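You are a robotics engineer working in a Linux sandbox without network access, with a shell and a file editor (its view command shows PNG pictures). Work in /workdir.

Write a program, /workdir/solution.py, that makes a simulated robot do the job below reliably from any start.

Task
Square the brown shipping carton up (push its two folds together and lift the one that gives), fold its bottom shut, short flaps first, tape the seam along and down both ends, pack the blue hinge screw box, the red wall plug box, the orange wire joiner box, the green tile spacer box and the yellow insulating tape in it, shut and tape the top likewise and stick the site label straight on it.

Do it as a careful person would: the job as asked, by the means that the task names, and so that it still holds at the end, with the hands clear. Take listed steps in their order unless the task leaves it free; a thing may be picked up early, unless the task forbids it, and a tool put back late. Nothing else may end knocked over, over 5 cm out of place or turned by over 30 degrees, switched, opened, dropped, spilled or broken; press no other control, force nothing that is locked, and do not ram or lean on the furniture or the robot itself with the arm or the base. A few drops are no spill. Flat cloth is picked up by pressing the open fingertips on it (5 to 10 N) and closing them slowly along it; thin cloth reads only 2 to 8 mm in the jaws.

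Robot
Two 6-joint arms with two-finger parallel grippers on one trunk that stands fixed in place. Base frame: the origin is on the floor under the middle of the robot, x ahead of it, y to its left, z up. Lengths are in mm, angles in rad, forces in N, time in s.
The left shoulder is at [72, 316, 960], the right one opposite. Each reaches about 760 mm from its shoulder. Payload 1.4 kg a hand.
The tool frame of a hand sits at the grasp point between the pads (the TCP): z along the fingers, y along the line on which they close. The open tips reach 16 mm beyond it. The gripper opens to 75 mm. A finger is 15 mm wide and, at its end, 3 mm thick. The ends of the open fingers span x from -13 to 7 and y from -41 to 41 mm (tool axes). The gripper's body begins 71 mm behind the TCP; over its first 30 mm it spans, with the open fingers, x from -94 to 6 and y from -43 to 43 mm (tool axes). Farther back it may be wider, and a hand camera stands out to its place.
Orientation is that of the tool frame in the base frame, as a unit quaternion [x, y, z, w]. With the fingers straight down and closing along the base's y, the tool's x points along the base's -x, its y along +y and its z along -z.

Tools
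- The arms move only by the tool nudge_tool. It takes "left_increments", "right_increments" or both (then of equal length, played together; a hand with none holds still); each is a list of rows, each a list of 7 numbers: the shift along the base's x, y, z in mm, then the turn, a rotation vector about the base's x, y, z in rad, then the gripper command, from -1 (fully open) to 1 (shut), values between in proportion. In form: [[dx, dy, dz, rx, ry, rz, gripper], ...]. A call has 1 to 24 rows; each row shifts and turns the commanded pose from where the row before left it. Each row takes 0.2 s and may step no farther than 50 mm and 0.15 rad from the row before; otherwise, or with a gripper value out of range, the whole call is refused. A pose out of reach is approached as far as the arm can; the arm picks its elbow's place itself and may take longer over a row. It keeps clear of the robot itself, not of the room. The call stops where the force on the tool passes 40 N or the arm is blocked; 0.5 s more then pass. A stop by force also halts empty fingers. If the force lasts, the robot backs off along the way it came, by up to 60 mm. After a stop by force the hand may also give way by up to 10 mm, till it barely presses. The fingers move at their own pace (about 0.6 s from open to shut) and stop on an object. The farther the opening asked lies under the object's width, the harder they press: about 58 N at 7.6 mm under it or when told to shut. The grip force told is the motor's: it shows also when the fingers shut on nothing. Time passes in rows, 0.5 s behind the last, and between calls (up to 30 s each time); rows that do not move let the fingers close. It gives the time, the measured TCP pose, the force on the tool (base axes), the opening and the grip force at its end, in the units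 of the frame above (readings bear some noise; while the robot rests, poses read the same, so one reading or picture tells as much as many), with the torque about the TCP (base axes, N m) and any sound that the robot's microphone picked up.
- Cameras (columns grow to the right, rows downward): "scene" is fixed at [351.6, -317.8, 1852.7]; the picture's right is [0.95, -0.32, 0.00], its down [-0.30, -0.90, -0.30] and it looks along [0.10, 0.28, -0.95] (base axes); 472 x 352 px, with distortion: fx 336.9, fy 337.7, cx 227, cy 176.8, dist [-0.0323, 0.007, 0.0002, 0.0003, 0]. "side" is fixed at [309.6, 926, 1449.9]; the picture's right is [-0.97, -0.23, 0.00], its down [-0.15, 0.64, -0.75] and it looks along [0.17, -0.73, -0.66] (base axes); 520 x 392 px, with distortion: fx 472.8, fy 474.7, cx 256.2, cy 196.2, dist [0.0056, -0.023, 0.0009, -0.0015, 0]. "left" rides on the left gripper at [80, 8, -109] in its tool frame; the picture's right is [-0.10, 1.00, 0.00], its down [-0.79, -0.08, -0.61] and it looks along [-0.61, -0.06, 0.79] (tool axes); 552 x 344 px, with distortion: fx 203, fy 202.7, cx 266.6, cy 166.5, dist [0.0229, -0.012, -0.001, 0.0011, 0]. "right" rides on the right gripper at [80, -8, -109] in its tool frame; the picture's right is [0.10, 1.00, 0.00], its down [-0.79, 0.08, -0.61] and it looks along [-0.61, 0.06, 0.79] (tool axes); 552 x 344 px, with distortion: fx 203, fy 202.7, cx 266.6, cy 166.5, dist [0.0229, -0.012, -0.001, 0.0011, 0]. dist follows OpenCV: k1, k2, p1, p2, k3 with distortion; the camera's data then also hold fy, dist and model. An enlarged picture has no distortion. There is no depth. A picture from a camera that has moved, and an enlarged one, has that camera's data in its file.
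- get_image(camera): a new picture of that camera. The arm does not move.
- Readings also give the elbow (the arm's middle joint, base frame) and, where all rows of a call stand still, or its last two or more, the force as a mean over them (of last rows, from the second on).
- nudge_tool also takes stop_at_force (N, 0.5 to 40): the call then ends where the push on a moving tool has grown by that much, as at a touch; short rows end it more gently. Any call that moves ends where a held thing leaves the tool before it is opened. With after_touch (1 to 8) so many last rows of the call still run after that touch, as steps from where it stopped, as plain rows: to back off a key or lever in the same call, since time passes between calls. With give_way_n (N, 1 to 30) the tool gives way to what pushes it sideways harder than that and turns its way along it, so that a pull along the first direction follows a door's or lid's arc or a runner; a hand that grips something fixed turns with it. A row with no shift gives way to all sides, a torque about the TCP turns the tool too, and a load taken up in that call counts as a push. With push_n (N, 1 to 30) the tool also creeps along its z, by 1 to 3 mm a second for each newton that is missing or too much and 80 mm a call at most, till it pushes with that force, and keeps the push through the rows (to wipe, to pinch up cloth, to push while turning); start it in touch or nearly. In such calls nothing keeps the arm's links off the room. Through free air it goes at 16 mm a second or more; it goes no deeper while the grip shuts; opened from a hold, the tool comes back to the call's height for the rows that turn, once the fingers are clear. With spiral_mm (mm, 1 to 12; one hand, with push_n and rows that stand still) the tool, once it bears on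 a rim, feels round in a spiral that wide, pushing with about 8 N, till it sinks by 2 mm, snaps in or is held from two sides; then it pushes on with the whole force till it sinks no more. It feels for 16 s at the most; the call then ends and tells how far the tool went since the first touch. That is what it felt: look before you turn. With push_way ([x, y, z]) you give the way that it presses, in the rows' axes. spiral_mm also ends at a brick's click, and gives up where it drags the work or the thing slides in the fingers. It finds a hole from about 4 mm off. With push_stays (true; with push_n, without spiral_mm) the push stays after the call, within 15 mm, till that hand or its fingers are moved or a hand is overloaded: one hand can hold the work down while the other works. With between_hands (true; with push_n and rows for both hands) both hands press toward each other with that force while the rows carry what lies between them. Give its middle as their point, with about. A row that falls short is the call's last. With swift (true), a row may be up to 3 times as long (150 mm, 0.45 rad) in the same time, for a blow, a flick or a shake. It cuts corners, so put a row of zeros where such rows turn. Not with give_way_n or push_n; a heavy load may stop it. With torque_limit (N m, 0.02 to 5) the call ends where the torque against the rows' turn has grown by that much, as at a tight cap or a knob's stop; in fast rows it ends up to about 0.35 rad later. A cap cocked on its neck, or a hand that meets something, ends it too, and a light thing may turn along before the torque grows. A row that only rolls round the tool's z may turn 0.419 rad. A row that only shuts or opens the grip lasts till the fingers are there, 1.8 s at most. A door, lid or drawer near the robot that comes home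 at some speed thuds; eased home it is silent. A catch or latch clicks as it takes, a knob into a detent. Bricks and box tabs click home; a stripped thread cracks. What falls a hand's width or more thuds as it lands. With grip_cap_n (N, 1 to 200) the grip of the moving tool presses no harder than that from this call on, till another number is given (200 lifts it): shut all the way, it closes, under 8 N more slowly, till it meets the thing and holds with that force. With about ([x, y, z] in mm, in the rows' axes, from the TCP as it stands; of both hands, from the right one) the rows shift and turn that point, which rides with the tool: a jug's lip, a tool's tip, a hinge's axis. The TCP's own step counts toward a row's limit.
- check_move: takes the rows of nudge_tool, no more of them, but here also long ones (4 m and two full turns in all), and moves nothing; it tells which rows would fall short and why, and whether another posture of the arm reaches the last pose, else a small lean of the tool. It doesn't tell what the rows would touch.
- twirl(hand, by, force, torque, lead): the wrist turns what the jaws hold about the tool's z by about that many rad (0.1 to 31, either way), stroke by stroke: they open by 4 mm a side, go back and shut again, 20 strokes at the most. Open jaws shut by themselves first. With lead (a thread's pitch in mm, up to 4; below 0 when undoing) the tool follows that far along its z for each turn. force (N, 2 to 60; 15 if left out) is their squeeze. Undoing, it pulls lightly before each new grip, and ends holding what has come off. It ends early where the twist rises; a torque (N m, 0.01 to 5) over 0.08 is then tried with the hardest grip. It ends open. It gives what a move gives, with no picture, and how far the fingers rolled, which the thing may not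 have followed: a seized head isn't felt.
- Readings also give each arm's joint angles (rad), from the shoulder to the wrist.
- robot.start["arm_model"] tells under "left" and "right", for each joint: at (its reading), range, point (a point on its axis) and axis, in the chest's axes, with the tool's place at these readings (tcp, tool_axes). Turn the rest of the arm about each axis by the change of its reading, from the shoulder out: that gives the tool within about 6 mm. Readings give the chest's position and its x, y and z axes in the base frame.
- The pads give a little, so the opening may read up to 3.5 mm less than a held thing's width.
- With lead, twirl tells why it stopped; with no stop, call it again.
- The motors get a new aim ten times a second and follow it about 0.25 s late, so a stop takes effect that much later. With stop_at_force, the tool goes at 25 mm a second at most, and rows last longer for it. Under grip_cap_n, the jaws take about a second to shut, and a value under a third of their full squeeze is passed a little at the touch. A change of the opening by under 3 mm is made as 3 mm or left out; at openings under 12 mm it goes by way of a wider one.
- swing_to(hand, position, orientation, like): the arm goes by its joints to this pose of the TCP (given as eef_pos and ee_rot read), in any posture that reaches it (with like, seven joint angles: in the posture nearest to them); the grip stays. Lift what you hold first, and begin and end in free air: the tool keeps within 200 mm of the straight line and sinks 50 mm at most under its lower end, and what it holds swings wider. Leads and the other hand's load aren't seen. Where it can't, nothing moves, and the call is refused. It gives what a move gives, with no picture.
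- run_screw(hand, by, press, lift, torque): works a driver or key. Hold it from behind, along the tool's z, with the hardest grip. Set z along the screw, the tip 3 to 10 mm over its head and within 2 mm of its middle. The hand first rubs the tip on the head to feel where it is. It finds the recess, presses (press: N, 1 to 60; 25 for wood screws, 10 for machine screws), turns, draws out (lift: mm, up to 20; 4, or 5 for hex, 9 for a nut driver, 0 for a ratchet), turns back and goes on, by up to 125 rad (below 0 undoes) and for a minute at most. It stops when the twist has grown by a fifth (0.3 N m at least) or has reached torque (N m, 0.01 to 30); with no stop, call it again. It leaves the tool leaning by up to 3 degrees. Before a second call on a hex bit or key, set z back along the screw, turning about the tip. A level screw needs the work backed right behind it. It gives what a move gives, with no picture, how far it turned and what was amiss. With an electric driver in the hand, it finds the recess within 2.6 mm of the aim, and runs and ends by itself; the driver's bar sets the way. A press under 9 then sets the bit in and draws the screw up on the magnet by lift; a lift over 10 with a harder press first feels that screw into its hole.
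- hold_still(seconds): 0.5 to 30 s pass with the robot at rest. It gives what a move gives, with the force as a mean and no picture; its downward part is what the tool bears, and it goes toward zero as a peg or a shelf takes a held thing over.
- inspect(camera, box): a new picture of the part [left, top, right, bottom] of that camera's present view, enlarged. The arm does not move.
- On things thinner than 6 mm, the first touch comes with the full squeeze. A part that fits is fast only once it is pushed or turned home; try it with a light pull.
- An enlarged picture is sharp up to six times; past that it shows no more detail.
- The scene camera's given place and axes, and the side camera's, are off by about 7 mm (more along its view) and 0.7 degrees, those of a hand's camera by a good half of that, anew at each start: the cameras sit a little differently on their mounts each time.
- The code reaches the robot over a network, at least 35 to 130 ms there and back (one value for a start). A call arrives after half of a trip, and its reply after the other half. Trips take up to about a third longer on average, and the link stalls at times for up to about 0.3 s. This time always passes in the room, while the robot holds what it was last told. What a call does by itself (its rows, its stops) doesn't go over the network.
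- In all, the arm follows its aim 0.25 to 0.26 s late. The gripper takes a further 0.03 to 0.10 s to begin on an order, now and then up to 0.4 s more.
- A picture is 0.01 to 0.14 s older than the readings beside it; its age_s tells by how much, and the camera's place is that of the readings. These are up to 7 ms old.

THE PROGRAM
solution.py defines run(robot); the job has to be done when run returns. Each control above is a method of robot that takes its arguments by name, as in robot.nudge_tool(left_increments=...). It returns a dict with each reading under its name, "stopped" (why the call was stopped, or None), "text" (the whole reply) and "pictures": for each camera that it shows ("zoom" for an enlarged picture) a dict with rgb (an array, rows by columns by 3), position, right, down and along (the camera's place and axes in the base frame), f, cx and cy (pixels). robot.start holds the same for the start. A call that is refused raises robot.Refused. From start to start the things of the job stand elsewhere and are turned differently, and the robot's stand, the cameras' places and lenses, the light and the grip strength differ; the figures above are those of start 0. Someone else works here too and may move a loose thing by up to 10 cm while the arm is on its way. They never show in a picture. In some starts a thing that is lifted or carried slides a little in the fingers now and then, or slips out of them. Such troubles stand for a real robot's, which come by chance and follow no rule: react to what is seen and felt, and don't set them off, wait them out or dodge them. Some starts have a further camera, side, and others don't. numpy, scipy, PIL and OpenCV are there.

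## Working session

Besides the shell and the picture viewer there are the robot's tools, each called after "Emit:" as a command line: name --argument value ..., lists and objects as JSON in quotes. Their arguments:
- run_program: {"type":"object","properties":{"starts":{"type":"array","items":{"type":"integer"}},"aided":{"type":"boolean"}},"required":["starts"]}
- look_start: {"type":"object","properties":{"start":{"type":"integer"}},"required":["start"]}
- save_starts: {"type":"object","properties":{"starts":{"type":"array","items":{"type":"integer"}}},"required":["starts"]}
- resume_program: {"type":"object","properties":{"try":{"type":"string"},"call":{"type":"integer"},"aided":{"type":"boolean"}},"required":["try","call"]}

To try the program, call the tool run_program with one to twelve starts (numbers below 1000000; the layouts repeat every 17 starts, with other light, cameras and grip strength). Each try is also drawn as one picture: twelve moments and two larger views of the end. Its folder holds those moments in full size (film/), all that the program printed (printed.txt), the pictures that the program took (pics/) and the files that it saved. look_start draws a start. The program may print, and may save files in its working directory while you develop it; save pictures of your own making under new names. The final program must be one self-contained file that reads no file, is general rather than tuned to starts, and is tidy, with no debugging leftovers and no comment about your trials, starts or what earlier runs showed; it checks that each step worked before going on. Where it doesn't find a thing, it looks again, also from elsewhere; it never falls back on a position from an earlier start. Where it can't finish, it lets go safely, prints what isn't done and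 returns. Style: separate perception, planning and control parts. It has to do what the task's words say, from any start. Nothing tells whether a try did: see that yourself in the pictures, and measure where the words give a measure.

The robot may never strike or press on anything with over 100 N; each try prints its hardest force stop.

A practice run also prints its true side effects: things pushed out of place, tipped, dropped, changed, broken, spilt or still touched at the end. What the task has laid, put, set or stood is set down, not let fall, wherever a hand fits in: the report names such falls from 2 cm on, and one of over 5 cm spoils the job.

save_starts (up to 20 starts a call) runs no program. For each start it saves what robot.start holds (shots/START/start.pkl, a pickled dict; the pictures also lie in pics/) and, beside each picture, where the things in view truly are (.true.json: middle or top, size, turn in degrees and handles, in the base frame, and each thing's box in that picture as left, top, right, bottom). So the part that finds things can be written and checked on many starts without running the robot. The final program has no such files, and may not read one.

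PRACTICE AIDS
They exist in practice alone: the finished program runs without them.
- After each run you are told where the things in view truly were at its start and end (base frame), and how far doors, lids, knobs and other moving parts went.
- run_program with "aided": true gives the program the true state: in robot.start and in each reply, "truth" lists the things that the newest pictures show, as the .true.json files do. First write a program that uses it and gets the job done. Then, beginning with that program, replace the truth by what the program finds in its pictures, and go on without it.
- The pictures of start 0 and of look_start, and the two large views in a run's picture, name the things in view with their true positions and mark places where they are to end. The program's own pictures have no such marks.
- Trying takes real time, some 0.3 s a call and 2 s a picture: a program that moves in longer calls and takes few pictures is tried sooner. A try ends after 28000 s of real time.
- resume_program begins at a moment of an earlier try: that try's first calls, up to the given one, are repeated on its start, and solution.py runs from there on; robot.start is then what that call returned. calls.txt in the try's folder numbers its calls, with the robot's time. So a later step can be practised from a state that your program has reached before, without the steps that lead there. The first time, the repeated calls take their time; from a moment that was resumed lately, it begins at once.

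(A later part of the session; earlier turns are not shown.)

```bash
cd /workdir; wc -l src/*; cat cfg.sh; cat mk.sh; grep -n "^def \|^class \|^    def " src/p_steps.py src/n_work.py src/q_run.py
```

```text
   162 src/a_geom.py
   112 src/b_robot.py
   123 src/c_things.py
   133 src/d_camera.py
   122 src/e_find.py
   134 src/f_edges.py
   109 src/g_calib.py
    63 src/h_eyes.py
   137 src/j_route.py
   370 src/k_poses.py
   124 src/m_arms.py
   110 src/n_work.py
   610 src/p_steps.py
    57 src/q_run.py
   187 src/z_dev.py
  2553 total
#!/bin/bash
# cfg.sh 'python lines' [extra files]: build the dev program with these settings
cd /workdir; echo -e "$1" > exp/cfg.py; shift; for f in "$@"; do cat $f >> exp/cfg.py; done; ./mk.sh dev exp/cfg.py
#!/bin/bash
# mk.sh            -> final solution.py ;  mk.sh dev [extra.py] -> with the development layer
cd /workdir; cat src/[a-y]_*.py > solution.py
if [ "$1" = dev ]; then cat src/z_dev.py $2 >> solution.py; fi
python3 -m py_compile solution.py
src/p_steps.py:9:def find_flat_carton(views):
src/p_steps.py:15:def look_round(w):
src/p_steps.py:45:def things_found(w):
src/p_steps.py:52:def slide_flat_carton(w):
src/p_steps.py:66:def flat_carton_placed(w):
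src/p_steps.py:70:def pin_lower_layer(w, carton):
src/p_steps.py:89:def square_up(w):
src/p_steps.py:114:def squared(w):
src/p_steps.py:118:def stand_up(w):
src/p_steps.py:136:def standing(w):
src/p_steps.py:140:def carry_by_short_flaps(w, carton, target):
src/p_steps.py:154:def take_by_end_walls(w, K, x, z, press):
src/p_steps.py:161:def pliable(carton):
src/p_steps.py:166:def put_on_site(w):
src/p_steps.py:180:def on_site(w):
src/p_steps.py:189:def swing_over(w):
src/p_steps.py:206:def swung_over(w):
src/p_steps.py:216:def fold_short_flap(w, hand):
src/p_steps.py:232:def short_flap_folded(w, hand):
src/p_steps.py:236:def fold_long_flaps(w):
src/p_steps.py:275:def long_flaps_folded(w):
src/p_steps.py:285:def note_gun_held(w, held):
src/p_steps.py:290:def measure_gun(w):
src/p_steps.py:296:def sight_gun(w):
src/p_steps.py:314:def grip_handle(w, grip, opening, force):
src/p_steps.py:326:def move_gun(w):
src/p_steps.py:340:def put_down(w, opening):
src/p_steps.py:350:def gun_ready(w):
src/p_steps.py:360:def take_gun(w):
src/p_steps.py:371:def gun_in_hand(w):
src/p_steps.py:375:def roll(w, K, *stations, step=12.0, **slant):
src/p_steps.py:380:def tape_right_half(w, shift):
src/p_steps.py:400:def tape_left_half(w, shift):
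src/p_steps.py:421:def put_gun_back(w):
src/p_steps.py:434:def tape_shut(w):
src/p_steps.py:450:def taped(w):
src/p_steps.py:454:    def shown(hand):
src/p_steps.py:466:def note_goods(w, chart, misfit=WELL_SEEN):
src/p_steps.py:474:def search_goods(w, goods):
src/p_steps.py:480:def approach_goods(w, goods):
src/p_steps.py:499:def pick_up(w, goods, plan):
src/p_steps.py:512:def set_down(w, goods, places):
src/p_steps.py:533:def pack(w, goods):
src/p_steps.py:542:def packed(w, goods):
src/p_steps.py:557:def sight_label(w):
src/p_steps.py:570:def stick_label(w):
src/p_steps.py:590:    def dab(*spots):
src/p_steps.py:603:def labelled(w):
src/n_work.py:13:class Work:
src/n_work.py:16:    def __init__(self, robot):
src/n_work.py:22:    def space(self, hand, boxes=None):
src/n_work.py:26:    def travel(self, hand, goal, boxes=None):
src/n_work.py:33:    def look(self, hand, points, normal=Z, enlarged=True):
src/n_work.py:38:    def see(self, hand, points, normal=Z):
src/n_work.py:45:    def sweep(self, hand, *known):
src/n_work.py:53:    def search(self, hand, finder, z, *known, area=None):
src/n_work.py:62:    def stand_back(self, posture=READY):
src/n_work.py:67:    def expect(self, *cartons):
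src/n_work.py:71:    def suppose(self, carton):
src/n_work.py:75:    def carton(self, stand_back=True):
src/n_work.py:84:    def recover(self):
src/n_work.py:96:    def carry_out(self, step, tries=4):
src/q_run.py:6:def for_one(name, act, done, which):
src/q_run.py:10:def closing(end):
src/q_run.py:31:def let_go(w):
src/q_run.py:33:    def set_goods_down():
src/q_run.py:37:    def set_gun_down():
src/q_run.py:48:def run(robot):
```

```bash
cd /workdir; sed -n 275,465p src/p_steps.py
```

```text
def long_flaps_folded(w):
    return min(w.carton().upper[:2]) > 40


# ======================================================================================
# CONTROL: taping
# ======================================================================================
HOISTING_SQUEEZE, LOWERING_SQUEEZE = 9, 12  # light enough for the handle to pivot between the fingers


def note_gun_held(w, held):
    w.arms.load['right'], w.room.gun = Load(held, placed(GUN_BALLS, held), held * GUN_MASS_CENTRE, GUN_WEIGHT), None
    return held


def measure_gun(w):
    """Shows the gun to the scene camera, to see how it sits in the hand now."""
    w.travel('right', GUN_SHOWN)
    return note_gun_held(w, w.eyes.held_gun())


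def sight_gun(w):
    """Looks at the gun from near by till it is where it was expected; from over its handle if it lies as it should."""
    w.arms.grip({'right': 75})
    for _ in range(4):
        aimed = w.room.gun = w.room.gun or w.search('right', find_gun, TABLE_Z, area=GUN_AREA)
        require(aimed, 'the tape gun is not to be found')
        hover = gun_grip(aimed).moved(120 * Z)
        if roll_of(aimed) == 0 and abs(aimed.yaw) < 30 and w.space('right').ease(hover, 20) > 15:
            w.travel('right', hover)
        else:
            w.look('right', np.vstack([aimed * vec(x, 0, 0) + 35 * Z for x in (-40, 30)] + [aimed * ring((*HUB[:2], 0), 50)[::8] + 60 * Z]))
        found = find_gun(w.eyes.chart('right', aimed * vec(60, 0, 0), 260))
        w.room.gun = found.pose if found.misfit < 2 * WELL_SEEN else None
        if w.room.gun and norm(w.room.gun.p - aimed.p) < 20 and w.room.gun.angle_to(aimed) < 10:
            return w.room.gun
    raise Trouble('the tape gun is not to be made out from the hand')


def grip_handle(w, grip, opening, force):
    arms, way = w.arms, grip.R[:, 2]
    arms.grip({'right': opening})
    arms.go('right', grip.backed(38), step=20)
    arms.settle('right', grip.backed(38))
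    arms.shift('right', 38 * way, step=10)
    require((grip.p - arms.read('right').p) @ way < 10, "the fingers do not get down round the tape gun's handle")
    arms.settle('right', grip, 2.0)
    arms.grip({'right': 0}, cap=force, rows=4)
    require(16 < arms.width('right') < 29, "the tape gun's handle is not between the fingers")


def move_gun(w):
    """Carries the gun home in a firm grip; one that lies on the wrong side is rolled a quarter turn."""
    arms, gun = w.arms, w.room.gun
    grip, opening, release = plan_moving_gun(arms.model['right'], w.room, w.gun_home, arms.balls('left'))
    arms.grip({'right': opening})
    w.travel('right', grip.backed(60))
    grip_handle(w, grip, opening, 200)
    note_gun_held(w, grip.inv() * gun)
    arms.go('right', grip.moved(45 * Z), step=12)
    w.travel('right', release.moved(45 * Z))
    arms.go('right', release, step=10)
    put_down(w, opening)


def put_down(w, opening):
    """Lets the table bear the gun, opens the fingers and draws them off its handle."""
    arms, release = w.arms, w.arms.goal['right']
    arms.load['right'], w.room.gun = None, release * arms.load['right'].pose
    w.room.gun = level_pose(*w.room.gun.p[:2], 0, w.room.gun.yaw) * resting_gun(roll_of(w.room.gun))
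    arms.go('right', release, loose=True)
    arms.grip({'right': opening}, rows=3)
    arms.go('right', [release.backed(50), release.backed(70).moved(40 * Z)], step=15)


def gun_ready(w):
    """Whether the gun lies on its plate, in its place, with room for the fingers beside its handle."""
    gun = sight_gun(w)
    w.gun_home = w.gun_home or gun_place(w.room, gun)
    return norm(gun * HUB - w.gun_home * HUB) < 50 and gun.angle_to(w.gun_home) < 15 and room_beside_handle(w.room, gun, 32) > 3


TIDYING_GUN = Step('laying the tape gun in its place', move_gun, gun_ready)


def take_gun(w):
    """Takes the gun lightly by the end of its handle and lifts it till it hangs; then grips it hard."""
    w.carry_out(TIDYING_GUN, tries=6)
    gun = w.room.gun
    grip_handle(w, gun_grip(gun), opening_for_gun(w.room, gun), HOISTING_SQUEEZE)
    w.arms.go('right', hoisting_gun(gun), step=14, turn=5)
    w.arms.grip({'right': 0}, cap=200, rows=3)
    note_gun_held(w, GUN_HELD)
    w.arms.shift('right', 40 * Z)


def gun_in_hand(w):
    return w.arms.load['right'] is not None and 16 < w.arms.width('right') < 27


def roll(w, K, *stations, step=12.0, **slant):
    """Takes the gun's roller through stations (y, z, lean, force)."""
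    w.arms.go('right', [rolling(K, w.arms.load['right'].pose, *station, **slant) for station in stations], step=step)


def tape_right_half(w, shift):
    """The left hand presses the flaps shut while the gun runs along the seam to the right and down that end."""
    arms, carton, held = w.arms, w.carton(), measure_gun(w)
    K, shut, down = carton.pose.moved(shift), carton.but(upper=FOLDED), -6.5 * Z
    arms.grip({'left': PALM_OPENING})
    w.travel('left', palm(K, 38, 85, -45, 85))
    w.expect(shut)
    arms.go('left', [palm(K, 38, 85, -45, height, -press * Z) for height, press in ((50, 3), (25, 7), (0, 15))], step=12)
    w.suppose(shut)
    w.travel('right', rolling(K, held, 28, TOP + 35, 50))
    roll(w, K, (28, TOP + 12, 50), (28, TOP + 12, 50, down))
    roll(w, K, (-110, TOP + 12, 55, down))
    roll(w, K, (-110, TOP + 20, 58), (-END - 20, TOP + 12, 62), (-END - 18, TOP - 20, 65))
    roll(w, K, (-END - 12, TOP - 20, 65), (-END - 12, TOP - 20, 65, 6 * Y))
    roll(w, K, (-END - 12, TOP - 55, 65, 6 * Y), step=8)
    roll(w, K, (-END - 16, TOP - 55, 65), (-END - 70, TOP - 40, 45), (-END - 90, TOP + 70, 30), step=25)
    arms.go('left', [palm(K, 38, 85, -45, 0, -4 * Z), palm(K, 38, 85, -45, 60)], step=20)
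    w.travel('right', GUN_REST)


def tape_left_half(w, shift):
    """The left hand anchors the carton while the gun runs up the left end and on along the seam."""
    arms, K, held, down = w.arms, w.carton().pose.moved(shift), measure_gun(w), -7 * Z
    require(w.room.carton.upper == FOLDED, 'the tape does not hold the flaps down')
    arms.grip({'left': PALM_OPENING})
    w.travel('left', palm(K, -66, 0, -25, 30))
    arms.go('left', palm(K, -66, 0, -25, 0, -20 * Z).touch_first(), step=12)
    skew = left_end_skew(w.space('right', []), K, held)
    w.travel('right', rolling(K, held, END + 35, TOP - 46, 3, azimuth=5, skew=skew))
    arms.go('left', palm(K, -66, 0, -25, 0, vec(0, 3.5, -20)))
    roll(w, K, (END + 12, TOP - 48, 3), (END + 12, TOP - 48, 3, -6.5 * Y), azimuth=5, skew=skew)
    roll(w, K, (END + 12, TOP - 16, 3, -6.5 * Y), step=8, azimuth=5, skew=skew)
    roll(w, K, (END + 20, TOP - 16, 8), (END + 18, TOP + 22, 18), azimuth=8, skew=skew)
    roll(w, K, (112, TOP + 22, 25), azimuth=8)
    roll(w, K, (112, TOP + 12, 25), (112, TOP + 12, 25, down), azimuth=8)
    roll(w, K, (15, TOP + 12, 25, down), azimuth=8)
    roll(w, K, (15, TOP + 45, 25), (-190, TOP + 60, 25), step=25)
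    arms.go('left', [palm(K, -66, 0, -25, 0, -3 * Z), palm(K, -66, 0, -25, 40)], step=20)
    w.travel('right', GUN_REST)


def put_gun_back(w):
    """Stands the gun on its toe, loosens the grip and lets it swing back till it lies."""
    arms, home = w.arms, w.gun_home
    standing, swing = lowering_gun(home, measure_gun(w))
    w.travel('right', standing.moved(50 * Z))
    arms.go('right', standing, step=12)
    arms.load['right'], w.room.gun = None, home
    arms.grip({'right': 0}, cap=LOWERING_SQUEEZE, rows=3)
    arms.go('right', swing, step=14, turn=5)
    arms.grip({'right': opening_for_gun(w.room, home)})
    arms.shift('right', 90 * Z)


def tape_shut(w):
    """Takes the gun, runs it over each half of the seam that lacks tape, and puts it back."""
    shift = wobble(w.attempt, 5)
    w.carry_out(PLACING)
    w.carry_out(Step('taking the tape gun', take_gun, gun_in_hand))
    try:
        for hand in w.untaped:
            (tape_left_half if hand == 'left' else tape_right_half)(w, shift)
    except Trouble:
        w.recover()
        raise
    finally:
        w.carry_out(Step('putting the tape gun back', put_gun_back, lambda w: not w.arms.load['right']))
        w.carry_out(TIDYING_GUN, tries=6)


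def taped(w):
    """Whether all of the seam and both ends show tape; notes the halves that do not."""
    carton = w.carton()

    def shown(hand):
        K, (seam, leg) = carton.pose, tape_cells(carton.pose, hand)
        return all(shows_tape(w.see(hand, np.vstack([cells + x * K.R[:, 0] for x in (-42, 0, 42)]), normal), K, cells)
                   for cells, normal in ((seam, Z), (leg, SIDE[hand] * K.R[:, 1])))

    w.untaped = [hand for hand in ('right', 'left') if carton.upper != FOLDED or not shown(hand)]
    return not w.untaped


# ======================================================================================
# CONTROL: packing
# ======================================================================================
```

```bash
cd /workdir; cat src/n_work.py src/q_run.py src/m_arms.py
```

```text
# ======================================================================================
# CONTROL: what all steps share
# ======================================================================================
Step = collections.namedtuple('Step', 'name act done')
# Each hand's side of the table, and the places on it that the hand looks at when it seeks a thing.
AREA = {'left': ((150, -120), (850, 680)), 'right': ((150, -750), (850, -150))}
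GUN_AREA = ((150, -750), (850, 400))  # a gun that slips from the fingers may fall on either side of the carton
LOOKOUTS = {'left': ((330, 300), (420, 420), (440, 200), (600, 420), (600, 220)), 'right': ((350, -470), (500, -470), (450, -280), (630, -400))}


class Work:
    """The robot at its table: its arms, its eyes, and what it knows of the things."""

    def __init__(self, robot):
        self.arms, self.room = Arms(robot), Room()
        self.eyes = Eyes(robot, self.arms)
        self.guesses, self.carton_seen_at = [], None
        self.gun_home, self.untaped, self.attempt = None, (), 0

    def space(self, hand, boxes=None):
        boxes = self.room.boxes() if boxes is None else boxes
        return Space(self.arms.model[hand], self.arms.outline(hand), boxes, self.arms.balls(OTHER[hand]))

    def travel(self, hand, goal, boxes=None):
        """Takes a hand to a pose, or its arm to joint angles, round all that is in the way."""
        start, end = self.arms.joints(hand), self.arms.model[hand].joints(goal) if isinstance(goal, Pose) else goal
        require(joint_margin(end) > -0.05, 'the %s hand does not reach there' % hand)
        if np.abs(end - start).max() > 0.03 or isinstance(goal, Pose):
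            self.arms.go(hand, self.space(hand, boxes).poses(start, end), step=48, turn=8.4)

    def look(self, hand, points, normal=Z, enlarged=True):
        """Takes a hand to where it sees points on a face well, and gives a picture of them."""
        self.travel(hand, self.space(hand).viewpoint(self.eyes.lenses[hand], points + 3 * normal, normal, self.arms.moves))
        return self.eyes.picture(hand, np.vstack([points + 15, points - 15]) if enlarged else None)

    def see(self, hand, points, normal=Z):
        """An enlarged picture of points on a face: by the scene camera if it has them in plain sight, else by the hand."""
        eye = self.eyes.scene.p
        if unit(eye - points[0]) @ normal > 0.6 and in_sight(eye, points + 3 * normal, self.room.boxes(), self.eyes.hidden()).all():
            return self.eyes.picture('scene', np.vstack([points + 15, points - 15]))
        return self.look(hand, points, normal)

    def sweep(self, hand, *known):
        """Pictures of a hand's side of the table: those known or the scene camera's, then the hand's from one place after another."""
        if not known:
            self.stand_back(PARKED)
        yield from known or [self.eyes.survey()]
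        for x, y in LOOKOUTS[hand]:
            yield [self.look(hand, lattice(160, 160) + (x, y, LABEL_Z), enlarged=False)]

    def search(self, hand, finder, z, *known, area=None):
        """Where a thing is on that hand's side of the table, or None."""
        found = NOT_SEEN
        for views in self.sweep(hand, *known):
            found = best_of([found, finder(Chart(views, *(area or AREA[hand]), z))])
            if found.misfit < WELL_SEEN:
                break
        return found.pose if found.misfit < 2 * WELL_SEEN else None

    def stand_back(self, posture=READY):
        """Takes the hands out of the work, the higher one first; the hand with the tape gun has its own place."""
        for hand in sorted(HANDS, key=lambda hand: -self.arms.read(hand).p[2]):
            self.travel(hand, self.arms.model[hand].joints(GUN_REST) if hand == 'right' and self.arms.load[hand] else posture)

    def expect(self, *cartons):
        """Notes the states that the carton may be in next; the first is the one aimed at."""
        self.guesses = list(dict.fromkeys((*cartons, self.room.carton)))

    def suppose(self, carton):
        """Plans from now on round the carton in that state."""
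        self.room.carton = carton

    def carton(self, stand_back=True):
        """The carton as it is now; looked at anew if the arms have moved since."""
        if self.carton_seen_at != self.arms.moves:
            if stand_back:
                self.stand_back()
            self.room.carton = self.eyes.carton(self.guesses or [self.room.carton])
            self.guesses, self.carton_seen_at = [], self.arms.moves
        return self.room.carton

    def recover(self):
        """Forgets what has slipped from the fingers, lets go of what is not carried, and stands back."""
        arms = self.arms
        arms.wait(0.5)
        arms.load = {hand: load if arms.width(hand) > 10 else None for hand, load in arms.load.items()}
        arms.move({hand: arms.read(hand) for hand in HANDS}, loose=True)
        arms.grip({hand: min(75, arms.width(hand) + 15) for hand in HANDS if not arms.load[hand] and arms.width(hand) > 1})
        for hand in sorted(HANDS, key=lambda hand: -arms.read(hand).p[2]):
            if self.space(hand).clearance(arms.joints(hand)) < 12:
                arms.go(hand, self.space(hand).way_out(arms.read(hand)), step=15, loose=True)
        self.stand_back()

    def carry_out(self, step, tries=4):
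        """Does a step unless it is done, checks it, and tries again where it did not work."""
        complaint = None
        for attempt in range(tries + 1):
            try:
                if complaint:
                    self.recover()
                if step.done(self):
                    return
                if attempt < tries:
                    complaint, self.attempt = None, attempt
                    step.act(self)
            except Trouble as trouble:
                complaint = str(trouble)
        raise Trouble(complaint or '%s did not work' % step.name)


# ======================================================================================
# CONTROL: the job
# ======================================================================================
def for_one(name, act, done, which):
    return Step(name, lambda w: act(w, which), lambda w: done(w, which))


def closing(end):
    """The steps that fold and tape one end of the carton."""
    return [PLACING, for_one("folding the %s's left flap" % end, fold_short_flap, short_flap_folded, 'left'),
            PLACING, for_one("folding the %s's right flap" % end, fold_short_flap, short_flap_folded, 'right'),
            PLACING, Step("folding the %s's long flaps" % end, fold_long_flaps, long_flaps_folded),
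            Step('taping the %s' % end, tape_shut, taped)]


STEPS = [Step('finding the things', look_round, things_found),
         Step('sliding the flat carton within reach', slide_flat_carton, flat_carton_placed),
         Step('squaring the carton up', square_up, squared),
         Step('standing it bottom up', stand_up, standing),
         *closing('bottom'),
         Step('laying it down', swing_over, swung_over),
         Step('standing it upright', stand_up, standing),
         PLACING,
         *(for_one('packing the ' + goods.name, pack, packed, goods) for goods in GOODS),
         *closing('top'),
         Step('sticking the label on', stick_label, labelled)]


def let_go(w):
    """Sets down what the hands still hold and takes them out of the work."""
    def set_goods_down():
        if w.arms.load['left']:
            set_down(w, w.arms.load['left'].goods, clearing(w.room, w.arms.load['left'].goods))

    def set_gun_down():
        if w.arms.load['right']:
            put_gun_back(w)

    for act in (w.recover, set_goods_down, set_gun_down, w.stand_back):
        try:
            act()
        except Trouble as trouble:
            print('While letting go: %s.' % trouble)


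def run(robot):
    w = Work(robot)
    for index, step in enumerate(STEPS):
        try:
            w.carry_out(step)
        except Trouble as trouble:
            print('Gave up at %s: %s.' % (step.name, trouble))
            print('Not done: %s.' % '; '.join(dict.fromkeys(step.name for step in STEPS[index:])))
            break
    let_go(w)


# ======================================================================================
# CONTROL: moving the arms
# ======================================================================================
# What a hand carries: the thing's pose, balls round it and its centre of mass, all in the tool frame, and its weight.
Load = collections.namedtuple('Load', 'pose balls centre weight goods', defaults=[None])
ROWS_PER_CALL = 24


class Arms:
    """Turns paths of true tool poses into calls of nudge_tool, and the robot's readings into true poses."""

    def __init__(self, robot):
        self.robot, self.reply, self.moves = robot, robot.start, 0
        self.model = {hand: Arm(hand) for hand in HANDS}
        self.load = dict.fromkeys(HANDS)
        self.sent = {hand: self.reported(hand) for hand in HANDS}  # the aim that the robot has
        self.goal = {hand: self.read(hand) for hand in HANDS}      # the true pose that this aim is meant to give
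        self.opening = {hand: self.width(hand) for hand in HANDS}

    def reported(self, hand):
        return Pose(self.reply[hand + '_eef_pos'], Rotation.from_quat(self.reply[hand + '_ee_rot']).as_matrix())

    def joints(self, hand):
        return np.delete(np.array(self.reply[hand + '_joint angles'], float), 2)

    def read(self, hand):
        return self.model[hand].tool(self.joints(hand))

    def tip(self, hand):
        return self.read(hand) * TIP

    def width(self, hand):
        return self.reply[hand + '_grip_width']

    def outline(self, hand):
        fingers = hand_balls(round(self.width(hand)))
        return np.vstack([fingers, self.load[hand].balls]) if self.load[hand] else fingers

    def balls(self, hand):
        return self.model[hand].balls(self.joints(hand), self.outline(hand))

    def aim_for(self, hand, pose):
        load = self.load[hand]
        return self.model[hand].command(pose.pushing(load.weight * Z, pose * load.centre) if load else pose)

    def increments(self, aims):
        """The arguments of nudge_tool that lead through one aim per row."""
        def row(hand, a, b):
            grip = max(-1, 1 - 2 * self.opening[hand] / 75)
            return [round(float(v), 5) for v in (*(b.p - a.p), *log_rot(b.R @ a.R.T), grip)]

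        return {hand + '_increments': [row(hand, a, b) for a, b in zip([self.sent[hand]] + path, path)] for hand, path in aims.items()}

    def within_reach(self, aims):
        """The rows up to the first that the robot would not let an arm reach."""
        short = re.findall(r'fall short: row (\d+)', self.robot.check_move(**self.increments(aims))['text'])
        count = min(map(int, short), default=ROWS_PER_CALL + 1) - 1
        return {hand: path[:count] or [self.sent[hand]] for hand, path in aims.items()}, bool(short)

    def play(self, aims, loose=False, **options):
        """Sends one aim per row for each hand. With `loose`, the fingers may lose touch with what is between them."""
        part, cut_short = self.within_reach({hand: path[:ROWS_PER_CALL] for hand, path in aims.items()})
        if cut_short and max(norm(part[hand][-1].p - aims[hand][-1].p) for hand in aims) > 25:
            self.goal.update({hand: self.read(hand) for hand in aims})
            raise Trouble('a move is out of reach')
        self.reply = self.robot.nudge_tool(**self.increments(part), **options)
        self.moves += 1
        stopped, row = self.reply['stopped'], re.search(r'in row (\d+)', self.reply['text'])
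        self.sent.update({hand: self.reported(hand) for hand in HANDS} if stopped else {hand: part[hand][-1] for hand in aims})
        if stopped and loose and row and 'left the tool' in stopped:
            self.play(self.in_rows({hand: path[int(row.group(1)):] or path[-1:] for hand, path in aims.items()}, 30, 7), loose, **options)
        elif stopped:
            self.goal.update({hand: self.read(hand) for hand in aims})
            raise Trouble('the move was stopped: ' + stopped)
        elif not cut_short and max(map(len, aims.values())) > ROWS_PER_CALL:
            self.play({hand: path[ROWS_PER_CALL:] for hand, path in aims.items()}, loose, **options)

    def in_rows(self, aims, step, turn):
        """Straight lines through the aims, cut into rows; the hands reach their aims together."""
        rows, at = {hand: [] for hand in aims}, {hand: self.sent[hand] for hand in aims}
        for leg in range(max(len(path) for path in aims.values())):
            to = {hand: path[min(leg, len(path) - 1)] for hand, path in aims.items()}
            n = max(1, math.ceil(max(max(norm(to[h].p - at[h].p) / step, at[h].angle_to(to[h]) / turn) for h in aims)))
            for hand in aims:
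                rows[hand] += [at[hand].blend(to[hand], (i + 1) / n) for i in range(n)]
            at = to
        return rows

    def move(self, goals, step=30.0, turn=7.0, **options):
        """Takes each hand in `goals` to its pose, or through its list of poses, by `step` mm and `turn` degrees a row."""
        goals = {hand: path if isinstance(path, list) else [path] for hand, path in goals.items()}
        self.goal.update({hand: path[-1] for hand, path in goals.items()})
        aims = {hand: [self.aim_for(hand, pose) for pose in path] for hand, path in goals.items()}
        self.play(self.in_rows(aims, step, turn), **options)

    def go(self, hand, goal, **options):
        self.move({hand: goal}, **options)

    def shift(self, hand, by, **options):
        self.go(hand, self.goal[hand].moved(by), **options)

    def settle(self, hand, pose, within=1.0):
        """Takes up what the joints' friction leaves between the hand and a pose in free air that it has been sent to."""
        for _ in range(3):
            miss = pose.p - self.read(hand).p
            if norm(miss) > within:
                require(norm(self.goal[hand].p + miss - pose.p) < 20, 'something is in the way of the %s hand' % hand)
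                self.shift(hand, miss)

    def go_on(self, hand, path, **options):
        """Goes on through the poses, aiming off by as much as the hand has trailed its goal so far."""
        miss = self.goal[hand].p - self.read(hand).p
        self.go(hand, [pose.moved(np.clip(miss, -7, 7)) for pose in path], **options)

    def wait(self, seconds):
        self.reply = self.robot.hold_still(seconds=seconds)

    def grip(self, openings, cap=None, rows=1):
        """Opens or shuts the fingers to these openings in mm; `cap` limits their squeeze from now on."""
        if cap or any(self.opening[hand] != opening for hand, opening in openings.items()):
            self.opening.update(openings)
            self.play({hand: [self.sent[hand]] * rows for hand in openings}, loose=True, **({'grip_cap_n': cap} if cap else {}))
```

```bash
cd /workdir; grep -n "gun\|GUN" src/k_poses.py | head -80; sed -n '/^# PLANNING.*tap/,/^# PLANNING.*pack/p' src/k_poses.py | head -170
```

```text
168:# PLANNING: the tape gun and the label
170:GUN_GRIP = vec(-29, 0, 7)  # where on its handle the gun is taken
172:# The gun's slope, raised on its toe, and the hand's pitch. While the gun is steep the hand hardly turns, lest it drag the toe along.
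173:GUN_SWING = ((0, 90), (4, 90), (11, 88), (19, 80), (26, 70), (33, 55), (39, 36), (45, 19), (52, 9), (60, 2), (69, -3))
174:GUN_REST = Pose((470, -400, 1110), heading(2))
175:GUN_SHOWN = Pose((440, -490, 970), rot(X, 80) @ rot(Y, 90)) * GUN_HELD.inv()
179:def gun_grip(gun):
180:    return gun * Pose(GUN_GRIP, heading(90))
183:def room_beside_handle(room, gun, opening):
184:    return Obstacles(room.boxes(without=('gun',))).clearance(placed(hand_balls(opening), gun_grip(gun)))
187:def opening_for_gun(room, gun):
188:    """As wide as the things beside the gun's handle allow."""
189:    return next((opening for opening in (44, 40, 36) if room_beside_handle(room, gun, opening) > 8), 32)
192:def gun_place(room, gun):
193:    """Where to put the gun back: where it lay, or a little aside where that leaves the hand more room."""
194:    others = Obstacles(room.boxes(without=('gun',)))
197:        free = min(20, room_beside_handle(room, place, 44), others.clearance(placed(GUN_BALLS, place)))
198:        return free - norm(place.p - gun.p) / 4 - place.angle_to(gun) / 2
200:    return max((gun * level_pose(0, aside, 0, turn) for aside in range(-30, 31, 3) for turn in (-8, -4, 0, 4, 8)), key=ease)
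203:def plan_moving_gun(arm, room, home, other_arm):
204:    """A firm grip on the gun's handle, the opening for it, and where to let go: at home, or a quarter turn nearer to lying on its plate."""
205:    gun, others = room.gun, room.boxes(without=('gun',))
214:            grip = Pose(gun * (along * X) + 4 * Z, heading(pitch, gun.yaw + turn))
220:        for roll, rest in {0: ((0, 0),), 90: ((35, 0), (48, 0)), -90: ((-35, 0), (-48, 0))}.get(roll_of(gun), ((100, 90), (-100, -90))):
223:                balls = np.vstack([placed(GUN_BALLS, spot * resting_gun(r)) for r in (roll, rest)])
226:                    yield min(free, 20) - math.hypot(x, y) / 5 - abs(yaw) / 3, spot * resting_gun(roll)
231:            release = place * gun.inv() * grip
234:    require(moves, 'there is no way to move the tape gun from where it lies')
238:def tilting_gun(lying, pivot, slope, pitch, borne):
239:    """The right hand's pose that has the gun, which pivots about a point of its own, raised on its toe."""
240:    point, axes = lying.turned(rot(lying.R[:, 1], slope), lying * GUN_TOE) * pivot, heading(pitch, lying.yaw)
244:def hoisting_gun(gun):
245:    """The right hand's way that raises the lightly held handle and turns under it, till the gun hangs from the fingers."""
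246:    return [tilting_gun(gun, gun.inv() * gun_grip(gun) * PADS, slope, pitch, 2.3 + slope / 60) for slope, pitch in GUN_SWING[1:]]
249:def lowering_gun(home, held):
250:    """The way back: the hand's pose that stands the gun on its toe, and those that lay it down."""
253:    return (tilting_gun(home, pivot, bend + first, first, 0),
254:            [tilting_gun(home, (pivot[0], 0, np.interp(slope, (0, 60), (-2, pivot[2]))), slope, max(pitch, first), 0.6)
255:             for slope, pitch in GUN_SWING[::-1] if slope < bend + first - 3])
259:    """The right hand's pose that has the gun's roller over the seam at y, z; its handle leans to the right, and back by `skew`."""
260:    gun = touch(K, (0, y, z), rot(Y, -skew) @ rot(Z, azimuth) @ rot(X, lean) @ rot(Y, 90), force, ROLLER)
261:    tool = gun * held.inv()
262:    return Pose(tool.p, tool.R, gun.loads)
266:    """The skew that leaves the right arm the most reach and the most room while the gun runs up the left end."""
# PLANNING: the tape gun and the label
# ======================================================================================
GUN_GRIP = vec(-29, 0, 7)  # where on its handle the gun is taken
PADS = vec(-3, 0, 6)       # where in the tool frame it pivots between the fingers
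# The gun's slope, raised on its toe, and the hand's pitch. While the gun is steep the hand hardly turns, lest it drag the toe along.
GUN_SWING = ((0, 90), (4, 90), (11, 88), (19, 80), (26, 70), (33, 55), (39, 36), (45, 19), (52, 9), (60, 2), (69, -3))
GUN_REST = Pose((470, -400, 1110), heading(2))
GUN_SHOWN = Pose((440, -490, 970), rot(X, 80) @ rot(Y, 90)) * GUN_HELD.inv()
LABEL_GRIP = -40.0


def gun_grip(gun):
    return gun * Pose(GUN_GRIP, heading(90))


def room_beside_handle(room, gun, opening):
    return Obstacles(room.boxes(without=('gun',))).clearance(placed(hand_balls(opening), gun_grip(gun)))


def opening_for_gun(room, gun):
    """As wide as the things beside the gun's handle allow."""
    return next((opening for opening in (44, 40, 36) if room_beside_handle(room, gun, opening) > 8), 32)


def gun_place(room, gun):
    """Where to put the gun back: where it lay, or a little aside where that leaves the hand more room."""
    others = Obstacles(room.boxes(without=('gun',)))

    def ease(place):
        free = min(20, room_beside_handle(room, place, 44), others.clearance(placed(GUN_BALLS, place)))
        return free - norm(place.p - gun.p) / 4 - place.angle_to(gun) / 2

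    return max((gun * level_pose(0, aside, 0, turn) for aside in range(-30, 31, 3) for turn in (-8, -4, 0, 4, 8)), key=ease)


def plan_moving_gun(arm, room, home, other_arm):
    """A firm grip on the gun's handle, the opening for it, and where to let go: at home, or a quarter turn nearer to lying on its plate."""
    gun, others = room.gun, room.boxes(without=('gun',))

    def ease(pose, opening, boxes):
        space = Space(arm, hand_balls(opening), boxes, other_arm)
        beside = Obstacles(boxes).clearance(placed(space.outline, pose))
        return min(15, beside, 4 * space.ease(pose, 4), space.ease(pose.backed(45), 15))

    def grips():
        for along, pitch, turn, opening in itertools.product((35, 20, 0, -30), (90, 70, 50), (0, 180), (48, 40, 32)):
            grip = Pose(gun * (along * X) + 4 * Z, heading(pitch, gun.yaw + turn))
            free = ease(grip, opening, room.boxes(without=('handle',)))
            if free > 1:
                yield free + along / 6 + opening / 2, grip, opening

    def places():
        for roll, rest in {0: ((0, 0),), 90: ((35, 0), (48, 0)), -90: ((-35, 0), (-48, 0))}.get(roll_of(gun), ((100, 90), (-100, -90))):
            for x, y, yaw in itertools.product((0, 50, 100), range(-120, 121, 40), (0, -30, 30, -60, 60)):
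                spot = level_pose(home.p[0] + x, home.p[1] + y, 0, home.yaw + yaw)
                balls = np.vstack([placed(GUN_BALLS, spot * resting_gun(r)) for r in (roll, rest)])
                free = Obstacles(others).clearance(balls)
                if free > (15 if roll else 3) and balls[:, 1].min() > room.feeder.p[1]:
                    yield min(free, 20) - math.hypot(x, y) / 5 - abs(yaw) / 3, spot * resting_gun(roll)

    best_places, moves = sorted(places(), key=lambda place: -place[0])[:70], []
    for score, grip, opening in sorted(grips(), key=lambda grip: -grip[0])[:24]:
        for worth, place in best_places:
            release = place * gun.inv() * grip
            free = ease(release, opening, others) if arm.margin([release]) > 0.05 else 0
            moves += [(score + worth + free, grip, opening, release)] if free > 4 else []
    require(moves, 'there is no way to move the tape gun from where it lies')
    return max(moves, key=lambda move: move[0])[1:]


def tilting_gun(lying, pivot, slope, pitch, borne):
    """The right hand's pose that has the gun, which pivots about a point of its own, raised on its toe."""
    point, axes = lying.turned(rot(lying.R[:, 1], slope), lying * GUN_TOE) * pivot, heading(pitch, lying.yaw)
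    return Pose(point - axes @ PADS, axes).pushing(borne * Z, point)


def hoisting_gun(gun):
    """The right hand's way that raises the lightly held handle and turns under it, till the gun hangs from the fingers."""
    return [tilting_gun(gun, gun.inv() * gun_grip(gun) * PADS, slope, pitch, 2.3 + slope / 60) for slope, pitch in GUN_SWING[1:]]


def lowering_gun(home, held):
    """The way back: the hand's pose that stands the gun on its toe, and those that lay it down."""
    pivot, bend = held.inv() * PADS, deg(math.atan2(held.R[0, 0], held.R[2, 0]))
    first = np.clip(64 - bend, -4, 12)
    return (tilting_gun(home, pivot, bend + first, first, 0),
            [tilting_gun(home, (pivot[0], 0, np.interp(slope, (0, 60), (-2, pivot[2]))), slope, max(pitch, first), 0.6)
             for slope, pitch in GUN_SWING[::-1] if slope < bend + first - 3])


def rolling(K, held, y, z, lean, force=(0, 0, 0), azimuth=0.0, skew=0.0):
    """The right hand's pose that has the gun's roller over the seam at y, z; its handle leans to the right, and back by `skew`."""
    gun = touch(K, (0, y, z), rot(Y, -skew) @ rot(Z, azimuth) @ rot(X, lean) @ rot(Y, 90), force, ROLLER)
    tool = gun * held.inv()
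    return Pose(tool.p, tool.R, gun.loads)


def left_end_skew(space, K, held):
    """The skew that leaves the right arm the most reach and the most room while the gun runs up the left end."""
    def ease(skew):
        joints = [space.arm.joints(rolling(K, held, END + y, TOP + z, 3, azimuth=5, skew=skew)) for y, z in ((35, -46), (12, -16))]
        return min(min(space.clearance(q), 100 * joint_margin(q)) for q in joints)

    return max(range(-9, 18, 2), key=ease)


def label_place(K):
    return K * level_pose(-41, 0, TOP, 90)


def on_label_end(label, x, z, azimuth, pitch=18.0, back=0.0):
    """The right hand's pinch on the label's free end."""
    return touch(label, (x, 0, z), heading(pitch, azimuth, 90), tip=vec(-3, 0, 16 + back))


def label_approach(space, feeder, place):
    """The pitch and the azimuth of the right hand that leave it room and reach at the feeder and at the carton."""
    def ease(way):
        pitch, azimuth = way
        poses = [on_label_end(feeder, LABEL_GRIP, z, azimuth, pitch, back) for z, back in ((0, 35), (0, 0), (110, 0))]
        poses += [on_label_end(place, x, z, azimuth, pitch) for x, z in ((-27, 90), (-40, 9), (-120, 40))]
        return min(space.ease(pose, 12) for pose in poses) - (pitch - 18) / 5 - abs(azimuth) / 20

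    return max(itertools.product((18, 22, 26, 30, 35, 45), range(-40, 51, 10)), key=ease)


def on_label(label, x, y, z, press=0.0):
    return touch(label, (x, y, z), heading(50, -140), -press * Z)


# ======================================================================================
# PLANNING: packing
```

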